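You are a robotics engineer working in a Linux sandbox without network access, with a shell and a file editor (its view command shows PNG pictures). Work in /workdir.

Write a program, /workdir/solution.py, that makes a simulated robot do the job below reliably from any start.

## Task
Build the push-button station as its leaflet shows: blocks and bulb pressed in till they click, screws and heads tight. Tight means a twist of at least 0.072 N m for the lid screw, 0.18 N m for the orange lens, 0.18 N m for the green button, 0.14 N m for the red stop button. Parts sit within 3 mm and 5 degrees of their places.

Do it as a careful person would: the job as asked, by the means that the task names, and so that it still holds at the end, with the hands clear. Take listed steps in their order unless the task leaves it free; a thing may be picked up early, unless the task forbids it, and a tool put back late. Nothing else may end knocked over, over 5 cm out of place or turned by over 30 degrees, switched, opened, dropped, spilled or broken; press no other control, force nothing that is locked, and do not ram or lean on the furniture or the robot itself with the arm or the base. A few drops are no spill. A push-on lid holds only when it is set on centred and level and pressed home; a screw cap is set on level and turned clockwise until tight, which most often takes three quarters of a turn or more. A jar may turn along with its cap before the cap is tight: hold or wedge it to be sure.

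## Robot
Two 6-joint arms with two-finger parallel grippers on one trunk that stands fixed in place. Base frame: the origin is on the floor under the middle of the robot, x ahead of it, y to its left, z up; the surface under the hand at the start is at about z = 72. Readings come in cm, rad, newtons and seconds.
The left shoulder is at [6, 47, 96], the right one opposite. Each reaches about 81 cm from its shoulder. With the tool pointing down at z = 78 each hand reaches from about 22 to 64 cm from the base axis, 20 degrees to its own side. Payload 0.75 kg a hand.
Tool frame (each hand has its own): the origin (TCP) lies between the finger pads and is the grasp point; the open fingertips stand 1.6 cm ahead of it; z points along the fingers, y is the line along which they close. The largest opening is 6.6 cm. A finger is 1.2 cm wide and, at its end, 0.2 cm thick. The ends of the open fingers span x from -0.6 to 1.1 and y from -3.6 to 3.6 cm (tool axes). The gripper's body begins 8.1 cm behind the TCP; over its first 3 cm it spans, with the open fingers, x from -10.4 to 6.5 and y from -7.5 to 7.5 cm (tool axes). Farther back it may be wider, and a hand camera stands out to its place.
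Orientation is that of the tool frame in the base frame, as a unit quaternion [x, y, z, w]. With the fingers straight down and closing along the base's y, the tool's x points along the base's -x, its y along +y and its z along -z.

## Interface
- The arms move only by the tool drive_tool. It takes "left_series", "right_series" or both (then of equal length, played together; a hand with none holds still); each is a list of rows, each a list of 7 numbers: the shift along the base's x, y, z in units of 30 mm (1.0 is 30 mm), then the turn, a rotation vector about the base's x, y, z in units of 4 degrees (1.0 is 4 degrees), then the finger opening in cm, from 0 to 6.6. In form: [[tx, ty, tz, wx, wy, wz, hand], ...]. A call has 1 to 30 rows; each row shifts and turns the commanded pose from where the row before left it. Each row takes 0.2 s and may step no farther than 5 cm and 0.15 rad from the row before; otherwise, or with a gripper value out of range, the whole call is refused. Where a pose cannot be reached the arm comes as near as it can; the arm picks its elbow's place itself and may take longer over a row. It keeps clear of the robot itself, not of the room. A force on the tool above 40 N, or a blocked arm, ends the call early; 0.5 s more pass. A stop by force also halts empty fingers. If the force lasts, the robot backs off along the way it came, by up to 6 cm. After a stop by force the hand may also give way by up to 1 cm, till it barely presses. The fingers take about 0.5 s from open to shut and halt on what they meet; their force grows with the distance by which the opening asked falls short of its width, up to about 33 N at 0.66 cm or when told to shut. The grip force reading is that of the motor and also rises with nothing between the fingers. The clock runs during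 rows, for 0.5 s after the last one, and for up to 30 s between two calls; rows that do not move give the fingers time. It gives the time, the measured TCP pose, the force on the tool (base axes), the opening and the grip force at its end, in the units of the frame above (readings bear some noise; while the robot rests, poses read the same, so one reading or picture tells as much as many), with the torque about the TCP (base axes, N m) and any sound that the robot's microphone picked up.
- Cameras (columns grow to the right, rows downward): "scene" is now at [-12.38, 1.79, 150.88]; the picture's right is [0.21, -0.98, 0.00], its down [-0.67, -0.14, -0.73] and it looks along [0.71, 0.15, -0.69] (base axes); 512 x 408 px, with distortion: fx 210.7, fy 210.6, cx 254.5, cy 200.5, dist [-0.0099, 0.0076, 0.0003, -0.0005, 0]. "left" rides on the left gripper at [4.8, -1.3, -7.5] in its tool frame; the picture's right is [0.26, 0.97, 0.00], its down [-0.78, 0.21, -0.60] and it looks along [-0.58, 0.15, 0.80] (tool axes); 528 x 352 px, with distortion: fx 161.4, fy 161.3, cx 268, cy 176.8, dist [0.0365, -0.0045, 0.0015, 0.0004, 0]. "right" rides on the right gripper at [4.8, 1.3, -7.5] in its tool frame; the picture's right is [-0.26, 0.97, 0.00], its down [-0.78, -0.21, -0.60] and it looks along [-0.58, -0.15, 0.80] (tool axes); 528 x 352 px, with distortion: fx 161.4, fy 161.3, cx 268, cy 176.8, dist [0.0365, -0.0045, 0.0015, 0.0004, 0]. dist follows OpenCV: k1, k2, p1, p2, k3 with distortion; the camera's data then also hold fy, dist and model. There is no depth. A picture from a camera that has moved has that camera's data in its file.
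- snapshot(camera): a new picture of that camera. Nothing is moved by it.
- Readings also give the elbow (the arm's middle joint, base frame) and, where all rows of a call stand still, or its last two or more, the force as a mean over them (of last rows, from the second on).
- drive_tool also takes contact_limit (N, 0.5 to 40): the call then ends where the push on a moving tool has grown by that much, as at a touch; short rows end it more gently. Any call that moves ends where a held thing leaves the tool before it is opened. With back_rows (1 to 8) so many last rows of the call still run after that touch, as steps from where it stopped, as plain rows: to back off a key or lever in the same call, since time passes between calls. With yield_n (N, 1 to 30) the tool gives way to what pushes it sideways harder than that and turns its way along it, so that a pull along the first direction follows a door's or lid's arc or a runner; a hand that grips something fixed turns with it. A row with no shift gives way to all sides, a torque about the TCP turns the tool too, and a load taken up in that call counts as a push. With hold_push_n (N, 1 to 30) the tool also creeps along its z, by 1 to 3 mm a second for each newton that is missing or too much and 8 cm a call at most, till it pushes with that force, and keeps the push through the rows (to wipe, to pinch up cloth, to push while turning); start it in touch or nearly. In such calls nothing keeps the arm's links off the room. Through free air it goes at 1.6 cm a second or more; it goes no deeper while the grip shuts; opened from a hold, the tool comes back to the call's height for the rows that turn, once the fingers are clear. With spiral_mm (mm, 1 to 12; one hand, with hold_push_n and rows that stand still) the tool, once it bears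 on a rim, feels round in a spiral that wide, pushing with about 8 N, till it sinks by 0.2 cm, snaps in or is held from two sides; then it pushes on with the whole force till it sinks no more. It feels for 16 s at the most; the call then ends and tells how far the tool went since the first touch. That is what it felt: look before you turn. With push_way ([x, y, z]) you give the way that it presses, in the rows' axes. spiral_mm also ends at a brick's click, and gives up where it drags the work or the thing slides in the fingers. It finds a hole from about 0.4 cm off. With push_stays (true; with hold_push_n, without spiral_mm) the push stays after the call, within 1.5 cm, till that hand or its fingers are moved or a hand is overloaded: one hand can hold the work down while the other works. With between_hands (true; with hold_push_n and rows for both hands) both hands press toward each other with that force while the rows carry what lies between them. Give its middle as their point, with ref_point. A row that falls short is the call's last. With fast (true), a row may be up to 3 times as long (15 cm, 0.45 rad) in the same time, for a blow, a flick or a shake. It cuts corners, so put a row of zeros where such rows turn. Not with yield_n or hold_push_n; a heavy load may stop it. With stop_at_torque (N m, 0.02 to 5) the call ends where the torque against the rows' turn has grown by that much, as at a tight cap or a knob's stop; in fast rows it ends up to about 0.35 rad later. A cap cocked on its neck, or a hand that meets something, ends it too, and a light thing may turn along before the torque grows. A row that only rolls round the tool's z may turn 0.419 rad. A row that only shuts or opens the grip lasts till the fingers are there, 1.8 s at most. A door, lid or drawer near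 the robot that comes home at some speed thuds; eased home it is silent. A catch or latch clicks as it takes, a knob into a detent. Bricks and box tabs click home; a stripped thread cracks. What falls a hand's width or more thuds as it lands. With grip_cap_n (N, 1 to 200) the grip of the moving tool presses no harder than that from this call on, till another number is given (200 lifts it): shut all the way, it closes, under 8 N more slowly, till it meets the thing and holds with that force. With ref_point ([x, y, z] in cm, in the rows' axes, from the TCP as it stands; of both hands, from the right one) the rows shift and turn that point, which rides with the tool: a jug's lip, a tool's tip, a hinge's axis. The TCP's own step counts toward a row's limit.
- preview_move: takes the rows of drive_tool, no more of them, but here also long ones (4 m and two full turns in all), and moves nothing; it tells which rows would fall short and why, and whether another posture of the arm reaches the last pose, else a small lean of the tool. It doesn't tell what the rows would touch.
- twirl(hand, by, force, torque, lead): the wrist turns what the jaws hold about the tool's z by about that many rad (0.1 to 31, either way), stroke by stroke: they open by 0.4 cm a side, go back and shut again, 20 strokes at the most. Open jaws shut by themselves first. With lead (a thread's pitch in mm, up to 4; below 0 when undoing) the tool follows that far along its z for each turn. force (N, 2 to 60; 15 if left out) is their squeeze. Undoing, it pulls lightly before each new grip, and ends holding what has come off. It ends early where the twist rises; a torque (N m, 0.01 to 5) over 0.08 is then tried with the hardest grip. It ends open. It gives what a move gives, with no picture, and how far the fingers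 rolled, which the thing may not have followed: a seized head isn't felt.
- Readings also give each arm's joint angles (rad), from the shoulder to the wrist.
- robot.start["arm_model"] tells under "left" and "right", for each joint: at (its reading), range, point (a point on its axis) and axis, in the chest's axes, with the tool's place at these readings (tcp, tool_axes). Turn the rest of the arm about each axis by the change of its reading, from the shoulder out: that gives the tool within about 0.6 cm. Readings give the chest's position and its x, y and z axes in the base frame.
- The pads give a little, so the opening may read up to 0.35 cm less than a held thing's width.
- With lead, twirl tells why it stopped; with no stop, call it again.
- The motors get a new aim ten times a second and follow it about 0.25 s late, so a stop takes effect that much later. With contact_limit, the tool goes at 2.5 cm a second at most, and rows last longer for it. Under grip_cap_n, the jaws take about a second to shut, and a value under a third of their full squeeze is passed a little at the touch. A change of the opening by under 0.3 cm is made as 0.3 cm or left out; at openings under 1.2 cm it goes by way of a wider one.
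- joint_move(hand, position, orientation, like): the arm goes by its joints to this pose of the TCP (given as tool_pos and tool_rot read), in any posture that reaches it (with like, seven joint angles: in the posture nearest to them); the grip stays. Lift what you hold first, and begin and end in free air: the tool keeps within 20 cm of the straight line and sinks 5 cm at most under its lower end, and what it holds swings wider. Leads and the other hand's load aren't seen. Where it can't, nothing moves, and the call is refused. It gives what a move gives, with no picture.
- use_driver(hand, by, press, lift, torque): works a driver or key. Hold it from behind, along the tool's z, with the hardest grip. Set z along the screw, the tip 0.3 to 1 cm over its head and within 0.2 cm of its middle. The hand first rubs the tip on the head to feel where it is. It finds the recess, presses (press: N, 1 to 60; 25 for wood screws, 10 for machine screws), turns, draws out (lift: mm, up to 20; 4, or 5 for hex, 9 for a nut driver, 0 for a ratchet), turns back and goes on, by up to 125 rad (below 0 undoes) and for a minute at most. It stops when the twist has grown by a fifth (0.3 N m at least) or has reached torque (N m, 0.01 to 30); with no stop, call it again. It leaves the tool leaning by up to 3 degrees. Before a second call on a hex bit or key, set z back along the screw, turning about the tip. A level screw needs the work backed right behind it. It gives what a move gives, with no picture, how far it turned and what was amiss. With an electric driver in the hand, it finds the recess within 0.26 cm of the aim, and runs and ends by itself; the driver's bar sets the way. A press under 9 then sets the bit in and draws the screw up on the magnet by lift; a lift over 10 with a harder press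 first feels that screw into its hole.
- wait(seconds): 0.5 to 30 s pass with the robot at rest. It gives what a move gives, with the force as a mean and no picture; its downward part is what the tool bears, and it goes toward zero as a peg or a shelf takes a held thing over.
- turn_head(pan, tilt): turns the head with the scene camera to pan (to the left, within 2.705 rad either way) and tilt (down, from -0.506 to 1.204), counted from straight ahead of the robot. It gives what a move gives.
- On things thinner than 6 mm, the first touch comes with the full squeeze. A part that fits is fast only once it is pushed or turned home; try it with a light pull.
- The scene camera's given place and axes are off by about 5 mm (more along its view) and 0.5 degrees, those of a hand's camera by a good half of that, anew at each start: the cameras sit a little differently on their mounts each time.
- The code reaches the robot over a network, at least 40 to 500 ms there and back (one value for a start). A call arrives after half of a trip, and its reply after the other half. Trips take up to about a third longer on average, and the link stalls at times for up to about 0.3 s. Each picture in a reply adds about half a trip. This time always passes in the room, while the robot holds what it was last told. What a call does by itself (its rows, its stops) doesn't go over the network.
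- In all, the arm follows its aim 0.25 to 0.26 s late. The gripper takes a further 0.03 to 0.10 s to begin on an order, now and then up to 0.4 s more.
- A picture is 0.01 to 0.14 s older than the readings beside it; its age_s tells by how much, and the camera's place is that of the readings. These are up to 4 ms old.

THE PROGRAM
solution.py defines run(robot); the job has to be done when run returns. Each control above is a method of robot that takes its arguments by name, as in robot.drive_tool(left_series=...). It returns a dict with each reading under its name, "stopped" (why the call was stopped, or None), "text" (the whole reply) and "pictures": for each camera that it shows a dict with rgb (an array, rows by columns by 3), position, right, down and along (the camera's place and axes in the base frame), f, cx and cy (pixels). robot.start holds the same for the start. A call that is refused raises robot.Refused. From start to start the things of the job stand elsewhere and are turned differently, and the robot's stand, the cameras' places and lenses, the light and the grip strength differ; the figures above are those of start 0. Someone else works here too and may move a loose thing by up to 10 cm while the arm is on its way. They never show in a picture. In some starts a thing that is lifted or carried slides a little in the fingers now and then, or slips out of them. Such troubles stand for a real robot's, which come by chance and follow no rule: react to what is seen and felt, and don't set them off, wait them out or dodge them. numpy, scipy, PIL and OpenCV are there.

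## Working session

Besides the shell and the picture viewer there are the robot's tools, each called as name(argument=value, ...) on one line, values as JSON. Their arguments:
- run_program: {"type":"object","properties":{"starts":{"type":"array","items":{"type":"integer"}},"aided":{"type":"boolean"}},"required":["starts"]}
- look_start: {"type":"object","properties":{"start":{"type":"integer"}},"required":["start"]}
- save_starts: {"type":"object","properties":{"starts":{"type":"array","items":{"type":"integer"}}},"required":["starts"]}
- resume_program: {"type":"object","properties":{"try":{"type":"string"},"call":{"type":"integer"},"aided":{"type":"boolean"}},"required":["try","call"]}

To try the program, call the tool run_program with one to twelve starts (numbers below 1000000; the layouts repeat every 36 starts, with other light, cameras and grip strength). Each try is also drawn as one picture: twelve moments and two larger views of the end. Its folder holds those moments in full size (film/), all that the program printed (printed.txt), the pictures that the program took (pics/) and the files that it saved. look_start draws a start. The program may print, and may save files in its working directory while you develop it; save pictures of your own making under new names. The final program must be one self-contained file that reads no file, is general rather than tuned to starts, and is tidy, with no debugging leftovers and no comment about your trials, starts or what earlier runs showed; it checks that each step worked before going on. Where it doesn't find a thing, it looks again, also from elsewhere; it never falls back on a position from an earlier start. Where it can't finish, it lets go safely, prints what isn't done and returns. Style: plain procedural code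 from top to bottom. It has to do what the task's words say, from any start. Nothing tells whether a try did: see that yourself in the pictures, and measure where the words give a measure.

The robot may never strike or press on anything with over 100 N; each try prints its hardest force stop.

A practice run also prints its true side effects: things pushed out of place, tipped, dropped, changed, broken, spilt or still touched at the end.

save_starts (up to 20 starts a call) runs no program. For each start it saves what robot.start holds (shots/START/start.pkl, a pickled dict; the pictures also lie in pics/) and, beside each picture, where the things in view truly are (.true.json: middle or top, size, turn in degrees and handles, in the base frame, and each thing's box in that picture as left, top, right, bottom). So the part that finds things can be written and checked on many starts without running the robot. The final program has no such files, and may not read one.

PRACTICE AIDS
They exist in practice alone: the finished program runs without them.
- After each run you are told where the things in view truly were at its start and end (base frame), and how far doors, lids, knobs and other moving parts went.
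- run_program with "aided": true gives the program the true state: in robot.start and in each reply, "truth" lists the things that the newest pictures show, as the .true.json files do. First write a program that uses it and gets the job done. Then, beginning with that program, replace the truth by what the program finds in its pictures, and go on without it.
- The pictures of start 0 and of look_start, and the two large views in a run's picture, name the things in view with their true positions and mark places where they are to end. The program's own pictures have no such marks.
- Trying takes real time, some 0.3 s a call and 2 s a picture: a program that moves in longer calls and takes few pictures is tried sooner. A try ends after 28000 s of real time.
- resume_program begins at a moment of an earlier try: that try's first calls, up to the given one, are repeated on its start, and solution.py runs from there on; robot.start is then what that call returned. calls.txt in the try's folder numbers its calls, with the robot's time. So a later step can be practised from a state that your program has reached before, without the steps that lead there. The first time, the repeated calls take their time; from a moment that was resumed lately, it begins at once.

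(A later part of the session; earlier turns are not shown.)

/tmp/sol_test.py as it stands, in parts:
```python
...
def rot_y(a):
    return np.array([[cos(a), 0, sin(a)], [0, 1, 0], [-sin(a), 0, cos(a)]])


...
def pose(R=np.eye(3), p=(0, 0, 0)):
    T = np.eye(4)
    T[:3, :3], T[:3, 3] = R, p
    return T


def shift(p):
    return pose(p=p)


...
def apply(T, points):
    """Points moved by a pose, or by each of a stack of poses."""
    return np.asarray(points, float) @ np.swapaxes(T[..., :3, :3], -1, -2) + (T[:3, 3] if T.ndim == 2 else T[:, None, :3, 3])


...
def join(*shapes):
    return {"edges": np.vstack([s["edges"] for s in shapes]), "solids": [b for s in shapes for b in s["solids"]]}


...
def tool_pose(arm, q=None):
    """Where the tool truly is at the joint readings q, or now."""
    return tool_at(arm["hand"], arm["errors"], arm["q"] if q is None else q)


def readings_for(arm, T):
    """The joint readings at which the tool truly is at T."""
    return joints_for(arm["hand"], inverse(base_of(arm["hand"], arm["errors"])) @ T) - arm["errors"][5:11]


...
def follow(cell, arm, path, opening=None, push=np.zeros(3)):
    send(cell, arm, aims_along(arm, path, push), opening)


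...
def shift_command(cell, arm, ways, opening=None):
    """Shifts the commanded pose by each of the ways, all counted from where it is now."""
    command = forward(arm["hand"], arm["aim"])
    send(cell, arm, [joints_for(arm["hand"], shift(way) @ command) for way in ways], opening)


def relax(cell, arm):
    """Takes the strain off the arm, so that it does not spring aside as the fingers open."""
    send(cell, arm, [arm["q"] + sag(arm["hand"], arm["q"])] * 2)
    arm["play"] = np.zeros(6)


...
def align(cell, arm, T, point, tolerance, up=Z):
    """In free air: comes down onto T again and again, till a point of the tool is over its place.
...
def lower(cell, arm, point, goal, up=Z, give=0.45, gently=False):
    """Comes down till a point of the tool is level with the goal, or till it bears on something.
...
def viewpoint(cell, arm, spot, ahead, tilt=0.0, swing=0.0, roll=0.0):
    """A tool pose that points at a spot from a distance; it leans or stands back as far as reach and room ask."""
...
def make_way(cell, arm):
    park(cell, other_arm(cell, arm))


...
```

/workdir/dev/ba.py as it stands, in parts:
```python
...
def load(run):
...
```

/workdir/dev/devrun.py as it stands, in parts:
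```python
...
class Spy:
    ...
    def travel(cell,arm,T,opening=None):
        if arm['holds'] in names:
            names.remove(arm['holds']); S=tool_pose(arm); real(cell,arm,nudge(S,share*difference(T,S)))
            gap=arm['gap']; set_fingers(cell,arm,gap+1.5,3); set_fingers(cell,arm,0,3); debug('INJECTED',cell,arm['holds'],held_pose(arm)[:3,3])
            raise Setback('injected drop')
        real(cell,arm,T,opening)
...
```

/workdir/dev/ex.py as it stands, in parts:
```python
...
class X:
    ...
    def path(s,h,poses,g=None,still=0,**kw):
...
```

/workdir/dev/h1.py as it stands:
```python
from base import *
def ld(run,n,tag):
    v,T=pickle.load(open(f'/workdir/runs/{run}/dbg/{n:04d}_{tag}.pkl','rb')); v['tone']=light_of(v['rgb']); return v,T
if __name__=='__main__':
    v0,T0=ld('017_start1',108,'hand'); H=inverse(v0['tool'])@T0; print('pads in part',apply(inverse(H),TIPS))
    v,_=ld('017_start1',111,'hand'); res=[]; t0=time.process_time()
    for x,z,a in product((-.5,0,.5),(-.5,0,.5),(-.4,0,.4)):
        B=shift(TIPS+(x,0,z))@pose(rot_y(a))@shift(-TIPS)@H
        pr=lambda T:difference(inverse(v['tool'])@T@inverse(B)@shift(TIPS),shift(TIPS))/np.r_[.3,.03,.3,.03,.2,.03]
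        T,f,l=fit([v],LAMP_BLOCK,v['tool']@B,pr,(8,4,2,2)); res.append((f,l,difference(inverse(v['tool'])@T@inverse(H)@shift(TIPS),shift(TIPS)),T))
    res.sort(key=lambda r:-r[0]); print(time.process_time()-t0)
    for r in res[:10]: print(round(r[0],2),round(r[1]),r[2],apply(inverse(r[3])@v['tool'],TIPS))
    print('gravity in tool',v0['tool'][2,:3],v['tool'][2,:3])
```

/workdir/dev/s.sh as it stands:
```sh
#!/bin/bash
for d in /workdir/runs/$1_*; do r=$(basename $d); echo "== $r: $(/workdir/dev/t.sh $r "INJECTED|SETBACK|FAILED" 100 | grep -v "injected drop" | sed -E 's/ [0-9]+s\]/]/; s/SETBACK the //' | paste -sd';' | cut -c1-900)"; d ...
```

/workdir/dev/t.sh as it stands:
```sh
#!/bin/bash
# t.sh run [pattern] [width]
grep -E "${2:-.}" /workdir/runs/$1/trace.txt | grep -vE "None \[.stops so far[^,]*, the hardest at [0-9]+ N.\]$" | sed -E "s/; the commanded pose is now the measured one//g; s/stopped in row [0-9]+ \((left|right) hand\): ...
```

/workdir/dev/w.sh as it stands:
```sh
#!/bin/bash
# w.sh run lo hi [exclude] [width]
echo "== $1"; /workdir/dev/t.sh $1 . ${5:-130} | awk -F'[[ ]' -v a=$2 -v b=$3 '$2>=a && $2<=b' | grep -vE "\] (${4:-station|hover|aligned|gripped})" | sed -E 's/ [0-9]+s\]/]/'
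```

```bash
cd /workdir && cat src/88_driver.py; dev/s.sh 050
```

```text
# ---------------------------------------------------------------- the screwdriver

def pivot(turn):
    """A turn about the spot between the pads, in the tool's frame."""
    return pose(rot(turn), PADS) @ shift(-PADS)


def turn_between(a, b):
    """The least turn that takes one direction to another."""
    return unit(np.cross(a, b) + 1e-9 * Y) * acos(np.clip(unit(a) @ unit(b), -1, 1))


def swing_driver(cell, arm, way):
    """Stands the screwdriver on its point and swings the hand round the handle, till it points a given way in the fingers."""
    for count in range(6):
        point = arm["in hand"][:3, 3]
        turn = turn_between(way, point)
        debug("slant", cell, turn, arm["in hand"][:3, 2], point, arm["gap"])
        if np.linalg.norm(turn) < (0.06 if count == 0 else 0.008 * count + 0.015):
            return
        swings = np.array([pivot(part) for part in np.linspace(0, turn + 0.03 * unit(turn), int(np.linalg.norm(turn) / 0.05) + 4)])
        arcs = np.array([standing(*spot, yaw) @ inverse(arm["in hand"]) @ swings
                         for spot in free_spots(cell, relief(cell), 2) for yaw in np.radians(range(0, 360, 15))])
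        start = arcs[posture_cost(readings_for(arm, arcs)).sum(1).argmin(), 0]
        travel(cell, arm, shift(4 * Z) @ start)
        align(cell, arm, shift(Z) @ start, point, 0.3)
        lower(cell, arm, point, apply(start, point) - Z)
        debug("stood", cell, apply(tool_pose(arm), point) - apply(start, point), apply(start, point), arm["force"])
        start = tool_pose(arm)
        drive(cell, arm, [arm["aim"]] * 2, grip_cap_n=12)
        follow(cell, arm, readings_for(arm, start @ swings), push=-8 * Z)
        drive(cell, arm, [arm["aim"]] * 2, grip_cap_n=200)
        debug("swung", cell, arm["force"], difference(tool_pose(arm), start @ swings[-1]))
        swung = turn_between(point, apply(inverse(tool_pose(arm)) @ start, point))
        guesses = [pivot(share * swung) @ arm["in hand"] for share in (1, 0.75, 0.5, 0.25, 0)]
        arm["as gripped"] = arm["in hand"] = guesses[0]
        lift(cell, arm, 4)
        look_at_hand(cell, arm, guesses[1:])
    raise Setback("the screwdriver did not turn in the fingers")


def take_driver(cell):
    """Picks the screwdriver up at a slant, with the fingers toward its point."""
    name, grips, arm = "screwdriver", grips_of(DRIVER), cell["arms"]["right"]
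    if "driver's rest" in cell:
        put_driver_back(cell)
    else:
        locate(cell, name)
    poses = np.array(alike(DRIVER, cell["poses"][name]))
    slants = np.array([turn_between(Z, inverse(G)[:3, 3])[1] for G in grips[0]])
    costs = holding_costs(arm, relief(cell, [name]), poses, grips) + np.where(slants > 0, slants, np.inf)
    if not np.isfinite(costs.min()):
        raise Setback("the screwdriver is out of reach")
    start, best = np.unravel_index(costs.argmin(), costs.shape)
    debug("drivergrip", cell, costs.min(), slants[best])
    cell.setdefault("driver's rest", (poses[start], inverse(grips[0][best])[:3, 3]))
    pick(cell, name, {"arm": arm, "from": poses[start], "grip": grips[0][best], "width": grips[1][best]})
    return arm


def set_on(cell, arm, T, point, force):
    """Brings a point of the tool onto its place at T by the shoulder alone, so that it cannot stray, and presses it down."""
    _, axes, points = arm_chain(arm["hand"], readings_for(arm, T))
    rise = np.cross(apply(T, point) - points[1], axes[1])
    miss = align(cell, arm, shift(0.7 * unit(rise)) @ T, point, 0.05, unit(rise))
    dip = np.eye(6)[1] * ((1.3 + miss @ unit(rise)) / np.linalg.norm(rise) + FRICTION[1] * (1 - arm["play"][1]))
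    send(cell, arm, np.linspace(arm["aim"], arm["aim"] + dip, 7)[1:])
    debug("seton", cell, apply(tool_pose(arm), point) - apply(T, point), arm["force"], point, miss - (miss @ unit(rise)) * unit(rise))
    send(cell, arm, [arm["aim"] + bearing(arm, -k * force * Z) for k in (0.5, 1)])
    debug("pressed", cell, apply(tool_pose(arm), point) - apply(T, point), arm["force"])


def sight_point(cell, arm, case):
    """Where the screwdriver's point is in the hand that holds it near the case. Only the other hand can see it well."""
    viewer, T, views = other_arm(cell, arm), held_pose(arm), []
    for swing, roll in ((-28, 110), (-24, -70), (-8, -95)):
        travel(cell, viewer, viewpoint(cell, viewer, T[:3, 3] - 10 * Z, 14, 50, swing, roll), 6.6)
        view = photograph(cell, viewer)
        seen, found = station_in(cell, view)
        if found > 0.35:
            views.append({**view, "camera": case @ inverse(seen) @ view["camera"]})
    park(cell, viewer)
    if len(views) < 2:
        return arm["in hand"][:3, 3]
    starts = [shift((x, y, 0)) @ T for x, y in product((-0.25, 0, 0.25), repeat=2)]
    seen, found, _ = best_fit([fit(views, detail(SCREWDRIVER, 0, 13), T, near_pose(T, 0.2, 1), (4, 3, 2, 2)) for T in starts])
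    debug("point", cell, views[0], detail(SCREWDRIVER, 0, 13), seen, found, difference(seen, T), T, dump=views)
    return apply(inverse(tool_pose(arm)), (seen if found > 0.4 else T)[:3, 3])


def twist_screw(cell, arm, name, offset):
    """Sets the screwdriver on a screw and turns it. Returns whether it has twice met a twist well past what is asked."""
    swing_driver(cell, arm, Z)
    hold, needed = (name, SCREW_LENGTH + 0.25, -2.8), THREADS[name][0]
    travel(cell, arm, shift(3 * Z) @ upright_tool(arm, cell["poses"]["case"], *hold, arm["in hand"][:3, 3]))
    view, held = look_at_hand(cell, arm)
    if not held or arm["in hand"][2, 3] < 15.8:
        raise Setback("the screwdriver has slid in the fingers")
    case = sight_station(cell, view)
    point = sight_point(cell, arm, case)
    T = shift((*offset, 0)) @ upright_tool(arm, case, *hold, point)
    set_on(cell, arm, T, point, 8)
    turned = turn_wrist(cell, arm, [0.14] * 35, 1.5 * needed, point)
    debug("turned", cell, name, 1.5 * needed, turned, arm["moment"][2], arm["force"], apply(tool_pose(arm), point) - apply(T, point), spy=arm)
    if turned < np.inf:
        send(cell, arm, [arm["q"] + sag(arm["hand"], arm["q"]) + bearing(arm, -16 * Z)] * 2)
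        debug("again", cell, apply(tool_pose(arm), point) - apply(T, point), arm["force"], arm["moment"][2])
        turned = turn_wrist(cell, arm, [0.07] * 10, 1.8 * needed, point)
        debug("confirm", cell, name, 1.8 * needed, turned, arm["moment"][2], arm["force"], apply(tool_pose(arm), point) - apply(T, point), spy=arm)
    glide(cell, arm, shift(3 * Z) @ tool_pose(arm))
    return turned < np.inf


def drive_screw(cell, arm, name):
    """Feels round for a screw's recess, till the screw is tight."""
    if not any(twist_screw(cell, arm, name, offset) for offset in spiral(0.06, 24)):
        raise Setback(f"the {name} did not get tight")


def lay_driver_down(cell, arm):
    rest, way = cell["driver's rest"]
    swing_driver(cell, arm, way)
    put_down(cell, arm, rest)


def drive_screws(cell):
    arm = take_driver(cell)
    for name in SCREWS:
        drive_screw(cell, arm, name)
    lay_driver_down(cell, arm)
    for name in SCREWS:
        if not sits_well(cell, arm, name, cell["fitted"][name], 0.05):
            raise Setback(f"the {name} is not screwed right down")


def put_driver_back(cell):
    """Sees to it that the screwdriver lies as it lay."""
    name, rest = "screwdriver", cell["driver's rest"][0]
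    for _ in range(3):
        locate(cell, name)
        if np.linalg.norm(middle_of(cell, name) - apply(rest, DRIVER["middle"])) < 3 and cell["poses"][name][:3, 2] @ rest[:3, 2] > 0.95:
            return
        put_down(cell, *fetch(cell, name, [rest]))
    raise Setback("the screwdriver did not stay in its place")
== 050_start72: [150] white lamp block was not gripped
== 050_start73: [864] left arm stopped: out of reach
== 050_start74: [1292] black plate was not found;[1371] right arm stopped: out of reach;[1525] right arm stopped: out of reach;[1677] right arm stopped: out of reach;[1816] right arm stopped: out of reach;[1816] FAILED screw the green button on tight
== 050_start75: [1046] black plate was not gripped
== 050_start76: [888] left arm stopped: out of reach;[980] left arm stopped: out of reach;[1157] left arm stopped: out of reach;[1178] right hand has met something on its way down;[1356] left arm stopped: out of reach;[1356] FAILED tighten the screws
== 050_start77: [82] white lamp block has slid in the fingers;[1620] case is not where it was;[1690] case was not found;[1756] case was not found;[1940] arms could not be calibrated;[2006] case was not found;[2006] FAILED screw the red stop button on tight;[2072] case was not found;[2138] case was not found
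== 050_start78: [438] lid does not sit in its place;[1298] red plate was not gripped
== 050_start79: 
== 050_start80: 
== 050_start81: [114] green switch block is not where it was;[961] left arm stopped: out of reach;[979] right arm stopped: out of reach;[985] right arm stopped: out of reach;[991] right arm stopped: out of reach;[997] right arm stopped: out of reach;[997] FAILED tighten the screws;[1003] right arm stopped: out of reach;[1009] right arm stopped: out of reach
== 050_start82: [334] bulb did not click;[370] case is not where it was;[554] bulb did not click;[559] right arm stopped: the force on the tool passed its limit at 45 N (the readin;[564] right hand has met something on its way down;[564] FAILED fit the bulb
== 050_start83: [293] bulb did not click;[326] case is not where it was;[1445] red plate does not sit in its place;[1494] red plate does not sit in its place
```

```bash
cd /workdir && grep -l "did not click" runs/0[34]*/trace.txt runs/050*/trace.txt runs/04*/printed.txt 2>/dev/null | while read f; do echo $f $(grep -c "did not click" $f) $(grep "did not click" $f | head -2 | cut -c1-70); done; echo; for s in 73 76 81; do dev/t.sh 050_start$s "out of reach" 330 | grep -v SETBACK | head -3; done; dev/t.sh 050_start74 "out of reach" 330 | grep -v SETBACK | head -3
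```

```text
runs/040_start5/trace.txt 1 [157 283s] SETBACK the white lamp block did not click
runs/041_start23/trace.txt 1 [287 531s] SETBACK the red switch block did not click
runs/041_start25/trace.txt 1 [322 635s] SETBACK the bulb did not click
runs/048_start52/trace.txt 1 [322 621s] SETBACK the bulb did not click
runs/048_start68/trace.txt 1 [320 546s] SETBACK the bulb did not click
runs/050_start82/trace.txt 2 [334 585s] SETBACK the bulb did not click [554 957s] SETBACK the bulb did not click
runs/050_start83/trace.txt 1 [293 586s] SETBACK the bulb did not click
runs/043_start44/printed.txt 1 Setback: the red switch block did not click
runs/043_start51/printed.txt 1 Setback: the red switch block did not click

[864 1487s] ['left hand out of reach, approached as far as the arm can: row 12 (row 12: joint 6 at its end (1 is at the shoulder); short by .4 cm and .035 rad)']
[866 1489s] ['left hand out of reach, approached as far as the arm can: row 2 (row 2: joint 6 at its end (1 is at the shoulder); short by .9 cm and .0 rad)']
[888 1475s] ['left hand out of reach, approached as far as the arm can: row 29 (row 29: joint 6 at its end (1 is at the shoulder); short by 1.2 cm and .052 rad)']
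[980 1639s] ['left hand out of reach, approached as far as the arm can: row 29 (row 29: joint 6 at its end (1 is at the shoulder); short by 1.2 cm and .052 rad)']
[1157 1959s] ['left hand out of reach, approached as far as the arm can: row 30 (row 30: joint 6 at its end (1 is at the shoulder); short by .8 cm and .035 rad)']
[961 1806s] ['left hand out of reach, approached as far as the arm can: row 11 (row 11: joint 6 at its end (1 is at the shoulder); short by .5 cm and .035 rad)']
[963 1808s] ['left hand out of reach, approached as far as the arm can: row 2 (row 2: joint 6 at its end (1 is at the shoulder); short by .9 cm and .0 rad)']
[979 1842s] ['right hand out of reach, approached as far as the arm can: row 9 (row 9: the arm would meet the other arm; short by .9 cm and .017 rad)']
[1371 3007s] ["right hand out of reach, approached as far as the arm can: row 25 (row 25: the arm would meet the robot's body; short by .6 cm and .017 rad)"]
[1525 3393s] ["right hand out of reach, approached as far as the arm can: row 25 (row 25: the arm would meet the robot's body; short by 3.2 cm and .07 rad)"]
[1677 3768s] ["right hand out of reach, approached as far as the arm can: row 25 (row 25: the arm would meet the robot's body; short by 3.5 cm and .07 rad)"]
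```

```bash
cd /workdir && dev/w.sh 050_start76 875 890 xxx 150; dev/w.sh 050_start73 855 866 xxx 150;  dev/w.sh 050_start81 950 962 xxx 150; cat dev/p1.py; sed -n 1,60p dev/base.py
```

```text
== 050_start76
[879] stood [.533 .28 .023] [37. -29. 72.89] [.2 .2 13.1]
[882] swung [-.7 -.07 9.25] [.461 .447 -.053 -.001 .005 -.007]
[884] hand .53 [.021 -.004 -.039 -.001 .014 .008] 3.14
[884] slant [.003 .02 .] [.036 .002 -.999] [.33 -.054 16.899] 3.14
[887] hand .51 [.02 -.001 -.028 -.002 -.007 .002] 3.14
[887] station .697 [-.001 .01 -.07 .002 -. .01]
[888] ['left hand out of reach, approached as far as the arm can: row 29 (row 29: joint 6 at its end (1 is at the shoulder); short by 1.2 cm and
[888] SETBACK the left arm stopped: out of reach
== 050_start73
[855] stood [.511 -.028 -.064] [44. -12. 72.89] [-.6 .4 8.]
[858] swung [-2.04 -1.42 7.] [-.084 -.162 -.41 .009 .002 -.017]
[860] hand .514 [.558 .002 -.504 -.004 -.034 .023] 3.16
[860] slant [-.005 .014 .] [.039 -.008 -.999] [.236 .078 16.956] 3.16
[862] hand .51 [-.005 .015 -.021 -.01 -.005 .025] 3.16
[862] station .734 [-.041 -.023 -.049 -.001 .004 .008]
[864] ['left hand out of reach, approached as far as the arm can: row 12 (row 12: joint 6 at its end (1 is at the shoulder); short by .4 cm and 
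[864] SETBACK the left arm stopped: out of reach
[866] ['left hand out of reach, approached as far as the arm can: row 2 (row 2: joint 6 at its end (1 is at the shoulder); short by .9 cm and .0
== 050_start81
[951] stood [.403 .243 .092] [42. -22. 72.89] [.9 .4 13.]
[954] swung [-1.45 -1.04 6.31] [.275 .078 -.054 -.002 .003 .001]
[956] hand .522 [.027 -.012 .004 -.001 .022 -.024] 3.1
[956] slant [-.005 .006 .] [.033 -.008 -.999] [.109 .08 17.165] 3.1
[959] hand .502 [-.003 .017 -.028 .001 .005 -.02] 3.1
[959] station .677 [-.102 .12 -.068 -.001 -.001 .002]
[961] ['left hand out of reach, approached as far as the arm can: row 11 (row 11: joint 6 at its end (1 is at the shoulder); short by .5 cm and 
[961] SETBACK the left arm stopped: out of reach
from h1 import *
def lda(run,n,tag):
    vs,cell,a,truth=pickle.load(open(f'/workdir/runs/{run}/dbg/{n:04d}_{tag}_all.pkl','rb'))
    for v in vs: v['tone']=light_of(v['rgb'])
    return vs,cell,a,truth
if __name__=='__main__':
    run,n=sys.argv[1],int(sys.argv[2]); vs,cell,a,truth=lda(run,n,'inspect'); name,spot=a[0],a[2]
    T,sc=recognise(cell,vs,name,spot); print(name,sc,T); cell['poses'][name]=T; p=PARTS[name]
    room=relief(cell,[name]); g=grips_of(p)
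    for arm in cell['arms'].values():
        c=holding_costs(arm,room,np.array(alike(p,T)),g); print(arm['hand'],len(g[0]),np.isfinite(c).sum(),c.min())
    im=np.uint8(((room['fine']-72)*60).clip(0,255)); c=((spot[:2]-MAP_CORNER)/MAP_STEP).astype(int)
    im=cv2.resize(im[max(c[0]-50,0):c[0]+50,c[1]-50:c[1]+50][::-1,::-1],(360,360),interpolation=0)
    grid([draw(v,[(p['shape'],T)],sc=3,crop=(spot,60)) for v in vs]+[np.dstack([im]*3)],4)
import glob,os,sys,pickle,time,json
os.environ.setdefault('OPENBLAS_NUM_THREADS','1')
for _f in sorted(glob.glob(os.environ.get('SRC','/workdir/src')+'/*.py')): exec(compile(open(_f).read(),_f,'exec'))
np.set_printoptions(precision=3,suppress=True,linewidth=200)
def rawview(pic):
    rgb=pic['rgb'].astype(np.float32)
    return dict(rgb=rgb,tone=cv2.GaussianBlur(255*(rgb/255)**2.2,(0,0),0.5),lens=np.array([[pic['f'],0,pic['cx']],[0,pic['fy'],pic['cy']],[0,0,1.]]),dist=np.array(pic['dist'],float),
        camera=pose(Rotation.from_matrix(np.c_[pic['right'],pic['down'],pic['along']]).as_matrix(),pic['position']),solids=[])
def draw(view,items,sc=2,crop=None,text='',flip=True,gamma=0.75):
    "items: (shape,T[,colour[,others]]); crop: (point3d, half)"
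    im=(255*(np.clip(view['rgb'][...,::-1],0,255)/255.)**gamma).astype(np.uint8)
    o=np.zeros(2)
    if crop is not None:
        c=project(view,crop[0])[0] if len(crop[0])==3 else np.array(crop[0]); hw=np.ones(2,int)*crop[1]
        o=np.round(c-hw); im=cv2.warpAffine(im,np.float32([[1,0,-o[0]],[0,1,-o[1]]]),tuple(int(k) for k in 2*hw))
    im=cv2.resize(im,None,fx=sc,fy=sc,interpolation=cv2.INTER_CUBIC)
    for it in items:
        sh,T=it[:2]; col=it[2] if len(it)>2 else (255,255,0)
        e=sh['edges'][visible_edges(view,sh,T,it[3] if len(it)>3 else ())]
        if not len(e): continue
        for u in project(view,apply(T,e[:,:3]))[0]:
            u=((u-o)+0.5)*sc-0.5
            cv2.circle(im,(int(round(u[0]*8)),int(round(u[1]*8))),5 if sc<3 else 8,col,-1,cv2.LINE_AA,3)
    if flip and view['rgb'].shape[0]==352: im=im[::-1,::-1].copy()
    for k,t in enumerate(text.split('\n')): cv2.putText(im,t,(4,14+14*k),0,0.45,(0,255,255),1)
    return im
def grid(ims,cols,out='/workdir/v/a.png'):
    H=max(i.shape[0] for i in ims);W=max(i.shape[1] for i in ims);R=(len(ims)+cols-1)//cols
    o=np.zeros((R*H,cols*W,3),np.uint8)
    for k,i in enumerate(ims): o[k//cols*H:k//cols*H+i.shape[0],k%cols*W:k%cols*W+i.shape[1]]=i
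    cv2.imwrite(out,o)
```

```bash
cd /workdir/dev && cat > r1.py <<'E'
from base import *
import glob
def ck(run,n):
    fs=sorted(glob.glob(f'/workdir/runs/{run}/ck/*.pkl'),key=lambda f:int(os.path.basename(f)[:-4])); f=[f for f in fs if int(os.path.basename(f)[:-4])<=n][-1]
    return pickle.load(open(f,'rb'))
if __name__=='__main__':
  for run,n in (('050_start76',888),('050_start73',864),('050_start81',961),('050_start79',850)):
    cell=ck(run,n); arm=cell['arms']['left']; print(run,arm['q'],cell['poses']['case'][:3,3],np.degrees(arm['errors'][5:11]))
    for name in SCREWS:
      spot=apply(cell['poses']['case'],PARTS[name]['place']+(SCREW_LENGTH+3.25)*Z)
      for swing, roll in ((-28, 110), (-24, -70), (-8, -95)):
        T=viewpoint(cell,arm,spot-10*Z,14,50,swing,roll); print('  ',readings_for(arm,T),T[:3,3],T[:3,2])
E
python r1.py; grep -E "^ *(888|889) " ../runs/050_start76/calls.txt | cut -c1-300
```

```text
050_start76 [ 0.008 -0.226  2.013  0.037  1.126 -0.061] [ 36.155 -12.143  72.9  ] [ 0.612 -0.719  0.117 -2.016  2.53   2.844]
   [ 0.85   0.714  1.458  1.205  0.573 -3.144] [36.909 -5.418 85.063] [-0.052 -0.764 -0.643]
   [ 0.882  0.676  1.534  1.273  0.481 -0.083] [35.894 -5.384 85.063] [ 0.001 -0.766 -0.643]
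   [1.084 0.765 1.265 0.282 0.429 1.366] [ 33.356 -11.065  84.67 ] [ 0.171 -0.592 -0.788]
   [0.703 0.541 1.957 1.668 0.541 2.556] [35.905  6.367 81.849] [ 0.035 -0.765 -0.643]
   [ 0.738  0.516  2.01   1.812  0.483 -0.725] [35.158  6.307 81.849] [ 0.088 -0.761 -0.643]
   [0.974 0.473 1.722 0.226 0.413 1.405] [33.785  1.919 85.095] [ 0.187 -0.448 -0.875]
050_start73 [ 0.037 -0.22   2.009 -0.005  1.189  0.019] [33.348 -9.917 72.9  ] [-0.092 -0.254  0.086  0.037 -1.148 -1.051]
   [0.862 0.64  1.602 1.264 0.63  3.081] [34.675 -3.219 85.063] [-0.068 -0.763 -0.643]
   [ 0.896  0.604  1.673  1.351  0.543 -0.155] [33.66  -3.165 85.063] [-0.014 -0.766 -0.643]
   [1.11  0.675 1.436 0.314 0.417 1.362] [31.01  -8.795 84.67 ] [ 0.159 -0.595 -0.788]
   [0.712 0.482 2.085 1.706 0.632 2.507] [33.104  8.605 81.849] [ 0.014 -0.766 -0.643]
   [ 0.748  0.458  2.137  1.856  0.582 -0.776] [32.356  8.565 81.849] [ 0.068 -0.763 -0.643]
   [ 0.909  0.219  2.41   2.541  0.421 -0.96 ] [28.072 11.464 85.063] [ 0.275 -0.715 -0.643]
050_start81 [ 0.058 -0.231  2.02  -0.057  1.178  0.023] [ 32.954 -10.291  72.9  ] [-0.825  0.455 -0.371  2.842 -0.398 -0.591]
   [0.888 0.642 1.597 1.213 0.617 3.085] [34.382 -3.602 85.063] [-0.073 -0.763 -0.643]
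   [ 0.922  0.606  1.668  1.298  0.531 -0.149] [33.368 -3.54  85.063] [-0.02  -0.766 -0.643]
   [1.134 0.678 1.426 0.267 0.413 1.361] [30.677 -9.151 84.67 ] [ 0.154 -0.596 -0.788]
   [0.742 0.48  2.086 1.66  0.617 2.507] [32.815  8.233 81.849] [ 0.007 -0.766 -0.643]
   [ 0.779  0.457  2.138  1.81   0.568 -0.776] [32.067  8.2   81.849] [ 0.061 -0.764 -0.643]
   [ 0.94   0.218  2.409  2.495  0.405 -0.96 ] [27.809 11.139 85.063] [ 0.269 -0.717 -0.643]
050_start79 [-0.002 -0.225  2.015  0.056  1.191 -0.028] [ 32.435 -10.394  72.9  ] [ 1.297  0.572  0.017 -3.276 -1.592  0.972]
   [0.849 0.632 1.607 1.334 0.648 3.036] [33.769 -3.719 85.063] [-0.081 -0.762 -0.643]
   [ 0.883  0.595  1.678  1.42   0.563 -0.2  ] [32.755 -3.646 85.063] [-0.028 -0.766 -0.643]
   [1.097 0.661 1.445 0.409 0.425 1.294] [30.005 -9.227 84.67 ] [ 0.148 -0.598 -0.788]
   [0.695 0.478 2.083 1.759 0.651 2.477] [32.599  8.128 81.849] [ 0.003 -0.766 -0.643]
   [ 0.731  0.454  2.135  1.906  0.602 -0.803] [31.851  8.098 81.849] [ 0.057 -0.764 -0.643]
   [ 0.888  0.212  2.41   2.566  0.438 -0.964] [27.608 11.059 85.063] [ 0.265 -0.719 -0.643]
888 1474.8 s drive_tool
889 1475.9 s drive_tool
```

```bash
cd /workdir && dev/w.sh 050_start74 1195 1380 "station|hover|aligned|gripped|hand" 170; ls runs/050_start74/dbg/*all.pkl | tail -22
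```

```text
== 050_start74
[1196] settled red plate [-.089 .06 .067 -.004 .02 -.01] [-2.3 -1.3 3.2]
[1205] check red plate .738 [.004 .045 .056 .004 .001 .002]
[1205] CHECKPOINT screw the green button on tight cpu 96 real 2940
[1211] check black plate .403 [.012 -.023 -.113 .004 .003 .017]
[1218] check black plate .386 [.024 .004 -.145 -.017 -.095 -.048]
[1225] inspect black plate 0 [31.84 -8.736 79.449]
[1286] survey .751
[1292] inspect black plate .151 [22.153 -8.562 72.539]
[1292] SETBACK the black plate was not found
[1302] inspect black plate .152 [22.153 -8.562 72.539]
[1364] survey .777
[1370] inspect black plate .275 [22.234 -8.496 72.657]
[1371] ["right hand out of reach, approached as far as the arm can: row 25 (row 25: the arm would meet the robot's body; short by .6 cm and .017 rad)"]
[1371] SETBACK the right arm stopped: out of reach
runs/050_start74/dbg/1225_inspect_all.pkl
runs/050_start74/dbg/1286_survey_all.pkl
runs/050_start74/dbg/1292_inspect_all.pkl
runs/050_start74/dbg/1302_inspect_all.pkl
runs/050_start74/dbg/1364_survey_all.pkl
runs/050_start74/dbg/1370_inspect_all.pkl
runs/050_start74/dbg/1435_survey_all.pkl
runs/050_start74/dbg/1441_inspect_all.pkl
runs/050_start74/dbg/1503_survey_all.pkl
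runs/050_start74/dbg/1509_inspect_all.pkl
runs/050_start74/dbg/1516_inspect_all.pkl
runs/050_start74/dbg/1523_inspect_all.pkl
runs/050_start74/dbg/1589_survey_all.pkl
runs/050_start74/dbg/1595_inspect_all.pkl
runs/050_start74/dbg/1601_inspect_all.pkl
runs/050_start74/dbg/1609_inspect_all.pkl
runs/050_start74/dbg/1670_survey_all.pkl
runs/050_start74/dbg/1676_inspect_all.pkl
runs/050_start74/dbg/1741_survey_all.pkl
runs/050_start74/dbg/1747_inspect_all.pkl
runs/050_start74/dbg/1809_survey_all.pkl
runs/050_start74/dbg/1815_inspect_all.pkl
```

```bash
cd /workdir && dev/w.sh 050_start74 1030 1205 "hover|aligned|gripped|hand" 150; cat dev/mm.py
```

```text
== 050_start74
[1035] lower .545 [.121 .06 .435 -.002 .008 -.022] [-.6 3.9 .6]
[1039] station .733 [.028 -.017 .034 .004 -.006 .003]
[1039] settled black plate [. . .033 -. . -.] [. -1.6 7.2]
[1048] station .792 [.078 -.255 .008 .003 .001 -.006]
[1048] station .904 [.084 -.311 .005 -.003 -.001 -.008]
[1048] station .825 [.056 -.275 -.013 . -.001 -.007]
[1048] check black plate .609 [.001 -.031 -.004 -.014 .016 -.019]
[1048] CHECKPOINT fit the white plate cpu 84 real 2579
[1055] inspect white plate .584 [47.542 46.508 72.425]
[1055] PLAN white plate left True 3.06 [.159 .066 -.985] [.174 .001 -.985]
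[1063] grip 3.01 3.06 [.099 .05 .059 -.004 .013 -.028]
[1067] station .805 [-.014 .015 -.006 -.002 .005 .]
[1072] station .769 [.007 -.003 -.017 -.001 .005 -.]
[1082] lower .024 [.111 -.078 .956 -.011 .007 -.021] [-.6 1.4 3.2]
[1085] station .819 [-.12 .4 . -.001 -.002 .012]
[1089] station .77 [.004 .014 .006 -.003 -.001 -.002]
[1096] lower .134 [-.024 -.007 .846 -.008 .01 -.026] [-.2 .2 4.1]
[1099] station .854 [-.153 .503 -.024 -.003 -.002 .011]
[1104] station .835 [-.027 .003 -.012 -.002 -.001 .]
[1116] lower .508 [-.056 .007 .472 -.012 .01 -.018] [. -1.2 .7]
[1120] station .87 [.004 .013 -.006 -.002 -. .]
[1120] settled white plate [-.074 .037 .148 -.013 -.044 -.017] [-2.1 1.4 1.1]
[1129] station .732 [.106 -.244 -.015 -.001 -.001 -.004]
[1129] station .765 [.045 -.238 .018 -.003 -.003 -.004]
[1129] station .808 [.052 -.297 -.036 -.001 -.004 -.005]
[1129] check white plate .814 [.005 -.051 .054 .006 -.001 .005]
[1129] CHECKPOINT fit the red plate cpu 89 real 2782
[1136] inspect red plate .65 [54.812 42.353 73.102]
[1136] PLAN red plate left False 3.06 [.083 -.312 -.946] [-. -. -1.]
[1147] grip 3.01 3.06 [-.071 .051 -.099 -.013 -.025 -.02]
[1170] inspect red plate .666 [32.467 7.17 73.303]
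[1170] PLAN red plate right True 3.06 [.001 .177 -.984] [.174 .004 -.985]
[1180] grip 2.99 3.06 [-.125 -.084 -.032 .003 . -.007]
[1184] station .741 [.035 -.004 -.014 .001 -.002 -.001]
[1186] station .679 [-.007 -.015 .009 .002 -.001 .]
[1191] lower .364 [-.022 .031 .616 -.003 .005 .008] [-.7 .2 1.7]
[1196] station .694 [.007 .022 .004 .001 .001 .]
[1196] settled red plate [-.089 .06 .067 -.004 .02 -.01] [-2.3 -1.3 3.2]
[1205] station .735 [-.006 -.019 -.021 -.001 .001 .001]
[1205] station .762 [.021 -.014 -.006 -.002 -.006 -.001]
[1205] station .692 [-.049 .076 -.011 .001 .004 .003]
[1205] check red plate .738 [.004 .045 .056 .004 .001 .002]
[1205] CHECKPOINT screw the green button on tight cpu 96 real 2940
import sys,glob,cv2,numpy as np
from base import grid
sz=int(sys.argv[1]); ims=[]
for spec in sys.argv[2:]:
    run,lo,hi,tags=spec.split(':'); tags=tags.split(',')
    for f in sorted(glob.glob(f'/workdir/runs/{run}/dbg/*.png')):
        if int(lo)<=int(f.split('/')[-1][:4])<=int(hi) and f.split('_')[-1][:-4] in tags:
            im=cv2.resize(cv2.imread(f),(sz,sz),interpolation=cv2.INTER_AREA); cv2.putText(im,run[4:],(4,sz-6),0,0.45,(0,255,0),1); ims.append(im)
grid(ims[:30],min(len(ims),1500//sz))
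```

```bash
cd /workdir/dev && python mm.py 250 050_start74:1067:1067:station 050_start74:1120:1129:station 050_start74:1184:1205:station
```

```text
(no output)
```

View /workdir/v/a.png

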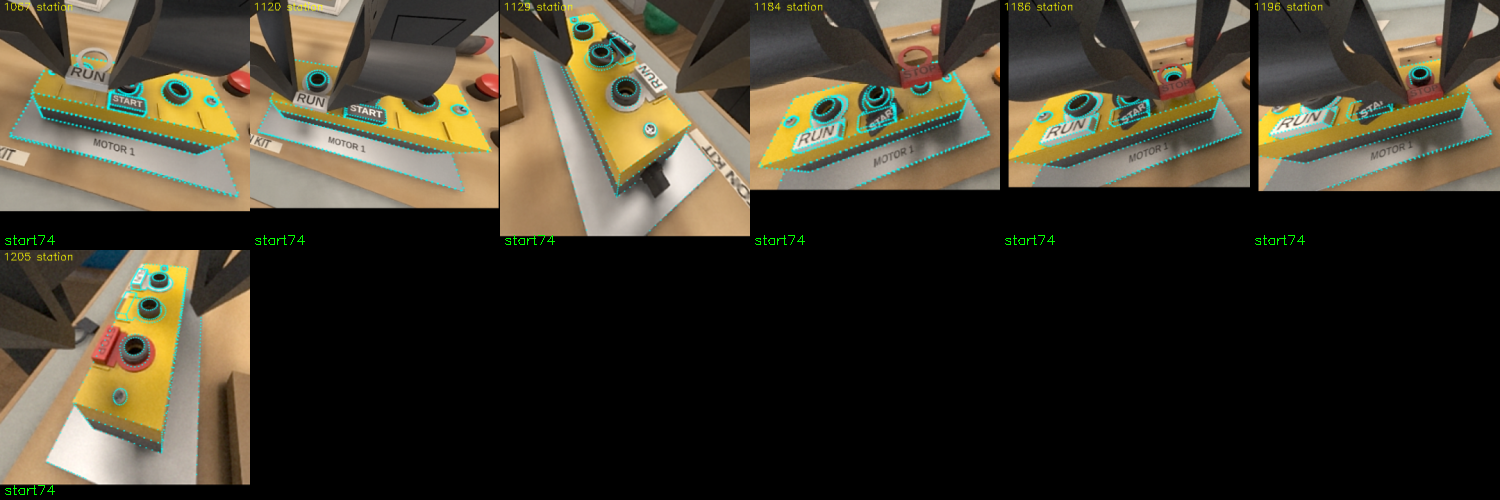

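```bash
cd /workdir && cat dev/stub.py && cat > solution.py <<'E'
import sys; sys.path.insert(0,'/workdir/dev')
from devrun import *
import devrun
def run(robot):
    cell=pickle.load(open('/workdir/runs/050_start74/ck/1048.pkl','rb')); cell['robot']=Spy(robot,1048)
    case=cell['poses']['case']
    for hand,y in (('left',4.6),('left',0),('right',0),('right',4.6)):
        arm=cell['arms'][hand]; make_way(cell,arm)
        T=pose(case[:3,:3]@rot_y(-0.174)@DOWN,apply(case,(-2.6,y,FACE+5)))
        travel(cell,arm,shift(3*Z)@T,4.2)
        for variant in 'ABC':
            align(cell,arm,shift(0.8*Z)@T,TIPS,0.2); lower(cell,arm,TIPS,apply(T,TIPS)); p0=apply(tool_pose(arm),TIPS)
            relax(cell,arm); S=tool_pose(arm); out=[apply(S,TIPS)-p0]
            if variant=='C':
                arm['play']=np.clip((readings_for(arm,shift(2*Z)@S)-arm['q'])/FRICTION,-1,1)
            q=arm['q']
            for k in (0.3,0.6,0.9,1.2,1.6):
                if variant=='A': shift_command(cell,arm,[0.4*Z])
                else:
                    arm['q']=q; q=readings_for(arm,shift(k*Z)@S); follow(cell,arm,[q])
                out.append(apply(tool_pose(arm),TIPS)-p0)
            print(hand,y,variant,' '.join('(%.2f %.2f %.2f)'%tuple(o) for o in out).replace('0.','.'))
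E
```

```text
import sys; sys.path.insert(0,'/workdir/dev')
from devrun import *
def run(robot): whole(robot,tries=5)
```

resume_program(try="050_start74", call=1048)

```text
start 74: the program crashed; ended at 2325 s after 47 calls; force stops 0; side effects: none; picture: runs/051_start74/film.png
truly, at the start (base frame, cm): station lid middle [33.8, 5.0, 74.8], turned -90.0 degrees; white legend plate middle [47.4, 46.8, 72.4], turned -68.0 degrees; black legend plate middle [26.3, 13.9, 73.3], turned 34.0 degrees; red legend plate middle [54.6, 42.7, 73.3], turned -164.0 degrees; white lamp block middle [37.3, 43.7, 73.4], turned 76.0 degrees; green switch block middle [55.4, 19.2, 73.8], turned 148.0 degrees; red switch block middle [56.2, 0.9, 73.8], turned -17.0 degrees; pilot bulb middle [31.7, 31.2, 73.5], turned -47.0 degrees; lid screw middle [42.3, -11.8, 74.9], turned -90.0 degrees; lid screw middle [42.3, -16.2, 74.9], turned -90.0 degrees; orange lens middle [27.2, -21.3, 74.2], turned -169.0 degrees; green button middle [37.0, -36.8, 72.9], turned -167.0 degrees; red stop button middle [28.5, -12.3, 74.3], turned 45.0 degrees; station case middle [45.3, 5.0, 74.8], turned -90.0 degrees; button kit board middle [41.3, 5.0, 73.6], turned -90.0 degrees; red screwdriver middle [50.3, -19.5, 74.4], turned 90.0 degrees
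truly, at the end (base frame, cm): station lid middle [32.9, -9.2, 78.3], turned -89.0 degrees; white legend plate middle [47.4, 46.8, 72.4], turned -68.0 degrees; black legend plate middle [32.2, -9.3, 79.7], turned -91.0 degrees; red legend plate middle [54.6, 42.8, 73.2], turned -166.0 degrees; pilot bulb middle [32.8, -4.6, 77.8], turned 77.0 degrees; lid screw middle [32.9, -17.1, 77.7], turned -22.0 degrees; lid screw middle [32.8, -1.5, 77.7], turned -89.0 degrees; orange lens middle [34.0, -27.0, 74.2], turned -137.0 degrees; green button middle [37.0, -36.8, 72.9], turned -167.0 degrees; red stop button middle [41.2, -27.0, 74.3], turned 77.0 degrees; station case middle [32.9, -9.3, 74.8], turned -89.0 degrees; button kit board middle [41.3, 4.9, 73.6], turned -90.0 degrees; red screwdriver middle [50.7, -19.6, 74.4], turned 90.0 degrees
left 4.6 A (.02 -.74 -.39) (.01 -.74 -.25) (.05 -.78 .15) (.01 -.70 .20) (.09 -.76 .66) (.06 -.75 .85)
left 4.6 B (.01 -.78 -.32) (.09 -1.61 -.04) (.00 -1.73 .08) (-.01 -1.74 .18) (-.05 -1.62 .18) (-.09 -1.44 .17)
left 4.6 C (-.10 -.65 -.46) (-.07 -1.50 .30) (-.05 -1.61 .57) (.01 -1.69 .95) (-.03 -1.68 1.09) (-.07 -1.55 1.13)
Traceback (most recent call last):
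  File "solution.py", line 12, in run
    align(cell,arm,shift(0.8*Z)@T,TIPS,0.2); lower(cell,arm,TIPS,apply(T,TIPS)); p0=apply(tool_pose(arm),TIPS)
    ~~~~~^^^^^^^^^^^^^^^^^^^^^^^^^^^^^^^^^^
  File "/workdir/src/40_arm.py", line 183, in align
    send(cell, arm, [joints_for(hand, shift(way) @ command) for way in ways])
    ~~~~^^^^^^^^^^^^^^^^^^^^^^^^^^^^^^^^^^^^^^^^^^^^^^^^^^^^^^^^^^^^^^^^^^^^^
  File "/workdir/src/40_arm.py", line 127, in send
    raise Setback(f"the {arm['hand']} arm stopped: {stop}")
base.Setback: the left arm stopped: out of reach
```

```bash
cd /workdir && cat > solution.py <<'E'
import sys; sys.path.insert(0,'/workdir/dev')
from devrun import *
import devrun
def run(robot):
    cell=pickle.load(open('/workdir/runs/050_start74/ck/1048.pkl','rb')); cell['robot']=Spy(robot,1048)
    case=cell['poses']['case']
    for hand,y in (('left',3.2),('left',6),('right',0),('right',5.5)):
        arm=cell['arms'][hand]; make_way(cell,arm)
        T=pose(case[:3,:3]@rot_y(-0.174)@DOWN,apply(case,(-5.6,y,FACE+0.7)))@shift(-TIPS)
        try:
          travel(cell,arm,shift(3*Z)@T,4.2); print(hand,readings_for(arm,T))
          for variant in 'ABC':
            align(cell,arm,shift(0.8*Z)@T,TIPS,0.2); lower(cell,arm,TIPS,apply(T,TIPS)); p0=apply(tool_pose(arm),TIPS)
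            if variant=='A': print('  lag',1000*(arm['aim']-arm['q']-sag(hand,arm['q'])))
            relax(cell,arm); S=tool_pose(arm); out=[apply(S,TIPS)-p0]
            if variant=='C':
                arm['play']=np.clip((readings_for(arm,shift(2*Z)@S)-arm['q'])/FRICTION,-1,1)
            q=arm['q']
            for k in (0.3,0.6,0.9,1.2,1.6):
                if variant=='A': shift_command(cell,arm,[0.4*Z])
                else:
                    arm['q']=q; q=readings_for(arm,shift(k*Z)@S); follow(cell,arm,[q])
                out.append(apply(tool_pose(arm),TIPS)-p0)
            print(hand,y,variant,' '.join('(%.2f %.2f %.2f)'%tuple(o) for o in out).replace('0.','.'))
        except Setback as e: print(e)
E
cd dev; python - <<'E'
from base import *
for n in (1067,1072,1120):
    v,T=pickle.load(open(f'/workdir/runs/050_start74/dbg/{n}_station.pkl','rb')); print(n,v['q'],v['tool'][:3,3])
E
```

```text
1067 [ 1.185  0.897  0.873 -0.146  1.3    1.168] [30.24  -5.95  84.301]
1072 [ 1.169  0.892  0.94  -0.145  1.261  1.162] [30.66  -4.683 82.594]
1120 [1.096 0.956 0.862 0.065 1.36  1.086] [30.466 -3.899 81.106]
```

resume_program(try="050_start74", call=1048)

```text
start 74: the program ran to its end; ended at 2444 s after 135 calls; force stops 0; side effects: none; picture: runs/052_start74/film.png
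truly, at the start (base frame, cm): station lid middle [33.8, 5.0, 74.8], turned -90.0 degrees; white legend plate middle [47.4, 46.8, 72.4], turned -68.0 degrees; black legend plate middle [26.3, 13.9, 73.3], turned 34.0 degrees; red legend plate middle [54.6, 42.7, 73.3], turned -164.0 degrees; white lamp block middle [37.3, 43.7, 73.4], turned 76.0 degrees; green switch block middle [55.4, 19.2, 73.8], turned 148.0 degrees; red switch block middle [56.2, 0.9, 73.8], turned -17.0 degrees; pilot bulb middle [31.7, 31.2, 73.5], turned -47.0 degrees; lid screw middle [42.3, -11.8, 74.9], turned -90.0 degrees; lid screw middle [42.3, -16.2, 74.9], turned -90.0 degrees; orange lens middle [27.2, -21.3, 74.2], turned -169.0 degrees; green button middle [37.0, -36.8, 72.9], turned -167.0 degrees; red stop button middle [28.5, -12.3, 74.3], turned 45.0 degrees; station case middle [45.3, 5.0, 74.8], turned -90.0 degrees; button kit board middle [41.3, 5.0, 73.6], turned -90.0 degrees; red screwdriver middle [50.3, -19.5, 74.4], turned 90.0 degrees
truly, at the end (base frame, cm): station lid middle [32.9, -9.2, 78.3], turned -89.0 degrees; white legend plate middle [47.4, 46.8, 72.4], turned -68.0 degrees; black legend plate middle [32.2, -9.3, 79.7], turned -91.0 degrees; red legend plate middle [54.6, 42.8, 73.2], turned -166.0 degrees; pilot bulb middle [32.8, -4.6, 77.8], turned 77.0 degrees; lid screw middle [32.9, -17.1, 77.7], turned -22.0 degrees; lid screw middle [32.8, -1.5, 77.7], turned -89.0 degrees; orange lens middle [34.0, -27.0, 74.2], turned -137.0 degrees; green button middle [37.0, -36.8, 72.9], turned -167.0 degrees; red stop button middle [41.2, -27.0, 74.3], turned 77.0 degrees; station case middle [32.9, -9.3, 74.8], turned -89.0 degrees; button kit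 board middle [41.3, 4.9, 73.6], turned -90.0 degrees; red screwdriver middle [50.7, -19.6, 74.4], turned 90.0 degrees
left [ 1.248  0.908  0.946 -0.18   1.24   1.303]
  lag [  7.218 -26.37   53.326 -14.869   0.861  33.827]
left 3.2 A (-.02 -.70 -.36) (-.02 -.79 -.10) (-.01 -.80 .20) (-.02 -.78 .35) (-.02 -.76 .58) (-.02 -.77 .85)
left 3.2 B (-.04 -.79 -.31) (-.09 -1.62 -.02) (-.00 -1.86 .52) (-.05 -1.96 .63) (-.10 -1.84 .61) (-.14 -1.72 .62)
left 3.2 C (.02 -.72 -.35) (.09 -1.76 .55) (.07 -1.75 .54) (.07 -1.74 .73) (.08 -1.70 .87) (.02 -1.58 .86)
left [ 1.232  0.8    1.157 -0.187  1.137  1.306]
  lag [  8.353 -28.219  52.899 -16.612  -1.361  35.924]
left 6 A (.02 -.90 -.47) (.00 -.87 -.47) (-.05 -.74 -.48) (-.10 -.61 -.39) (-.11 -.52 -.34) (-.07 -.60 -.06)
left 6 B (.03 -.78 -.48) (.03 -1.70 -.36) (-.01 -1.76 -.30) (-.06 -1.66 -.32) (-.06 -1.53 -.29) (-.04 -1.53 .06)
left 6 C (-.01 -.76 -.50) (.09 -1.81 .16) (.11 -1.89 .30) (.09 -1.85 .30) (.07 -1.74 .32) (-.02 -1.58 .33)
right [ 1.124  0.45   1.813 -0.193  0.802  1.3  ]
  lag [ 4.925 11.511  5.07   0.853  4.619  0.106]
right 0 A (-.04 .05 -.01) (-.10 -.08 .07) (-.15 -.17 .24) (-.17 -.20 .57) (-.15 -.19 .97) (-.15 -.17 1.40)
right 0 B (-.04 .01 -.00) (-.17 -.06 .16) (-.12 .02 .60) (-.05 .11 .89) (.01 .18 1.23) (.05 .21 1.69)
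right 0 C (.02 .24 .12) (.05 .44 .44) (.05 .45 .73) (.05 .40 1.02) (.02 .37 1.39) (.02 .36 1.79)
right [ 1.176  0.583  1.572 -0.177  0.918  1.323]
  lag [-3.21   8.482 13.167 -6.147 -2.651  5.394]
right 5.5 A (.07 .11 .03) (.04 -.01 .03) (.00 -.16 .19) (-.02 -.27 .54) (-.03 -.28 .94) (.03 -.14 1.21)
right 5.5 B (.01 .16 .07) (.01 .03 .17) (.00 .07 .65) (.02 .32 1.18) (.02 .28 1.30) (.03 .34 1.73)
right 5.5 C (.03 .17 .11) (.08 .29 .41) (.12 .36 .82) (.12 .34 1.10) (.12 .31 1.46) (.05 .22 1.72)
```

```bash
cd /workdir && grep -E "NOTE" runs/050_start74/trace.txt | grep -v "heard: snap" | cut -c1-200 | awk -F'[[ ]' '$2<1048' | grep -v "None \['stops so far" | head; cd dev; cat > r2.py <<'E'
from r1 import *
for s in range(72,84):
    out=[]
    for f in sorted(glob.glob(f'/workdir/runs/050_start{s}/ck/*.pkl'),key=lambda f:int(os.path.basename(f)[:-4])):
        c=pickle.load(open(f,'rb'))
        out.append('/'.join('%.0f'%(1000*(np.abs(a['aim']-a['q']-sag(h,a['q']))-FRICTION).max()) if a['aim'] is not None and a['synced'] else '-' for h,a in c['arms'].items()))
    print(s,' '.join(out))
E
python r2.py
```

```text
[305 659s] NOTE drive_tool None ['the left tool went since the first touch: [-0.15, 0.26, -0.27]']
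[813 1695s] NOTE drive_tool stopped in row 26 (right hand): the held thing left the tool; the commanded pose is now the measured one ['stopped in row 26 (right hand): the held thing left the tool; the
[904 1930s] NOTE drive_tool stopped in row 30 (right hand): the torque grew by the amount asked; the commanded pose is now the measured one ['stopped in row 30 (right hand): the torque grew by the amo
[907 1934s] NOTE drive_tool stopped in row 4 (right hand): the torque grew by the amount asked; the commanded pose is now the measured one ['stopped in row 4 (right hand): the torque grew by the amoun
[928 1991s] NOTE drive_tool stopped in row 17 (right hand): the torque grew by the amount asked; the commanded pose is now the measured one ['stopped in row 17 (right hand): the torque grew by the amo
[931 1995s] NOTE drive_tool stopped in row 4 (right hand): the torque grew by the amount asked; the commanded pose is now the measured one ['stopped in row 4 (right hand): the torque grew by the amoun
72 -/- 8/10 5/10 4/9 13/9 8/9 8/9 8/20 7/14 7/13 7/11 7/8 7/5 18/3 18/7 23/5 35/9 8/6 8/4 8/7 8/13 8/3 8/4
73 -/- 8/12 6/6 2/7 -0/6 15/3 5/5 5/3 11/12 11/1 11/6 9/8 9/15 19/6 19/10 26/12 79/10 25/9 25/8 25/8 25/8 61/8 38/15
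74 -/- 6/10 9/9 5/1 8/8 14/8 4/15 4/15 7/15 4/5 4/1 4/1 4/8 18/6 18/11 78/8 50/8 23/7 27/10
75 -/- 3/2 3/3 6/3 1/4 5/4 7/8 6/9 10/6 10/9 9/10 8/10 8/11 15/8 15/17 16/5 18/6 22/3 21/5 21/9 21/6 21/9 13/9
76 -/- 6/3 8/3 13/3 4/3 6/35 8/5 4/14 10/9 10/10 10/23 10/20 10/30 9/10
77 -/- 11/10 5/4 3/4 10/9 11/27 6/7 11/16 8/12 7/15 7/20 7/17 7/14 10/5 10/5 10/3 15/13 14/8 13/7 13/7 10/2
78 -/- 7/8 7/8 5/7 3/8 5/14 13/8 4/12 5/6 5/9 3/18 3/11 2/22 13/14 13/6 24/13 62/15 7/14 7/0 7/9 7/5 19/4 2/4
79 -/- 8/10 15/10 23/9 11/9 9/9 8/1 1/8 5/8 2/11 2/7 1/24 1/19 7/8 7/5 14/10 24/11 10/7 9/9 9/6 9/8 41/6 8/6
80 -/- 2/7 7/6 5/6 2/6 4/6 8/1 5/6 6/6 6/2 5/2 5/-1 4/3 3/8 3/7 14/4 25/4 25/4 17/8 17/4 18/2 38/5 5/5
81 -/- 8/7 10/5 6/4 11/9 4/8 3/6 5/6 15/6 9/4 9/0 8/5 8/10 -/-
82 -/- 1/13 10/11 8/11 4/4
83 -/- 7/7 4/7 2/6 7/6 7/9 4/13 5/12 8/4 8/14 8/18 6/10 6/6 13/4 13/6 18/5 22/10 9/11 8/6 8/3 8/6 8/2 3/2
```

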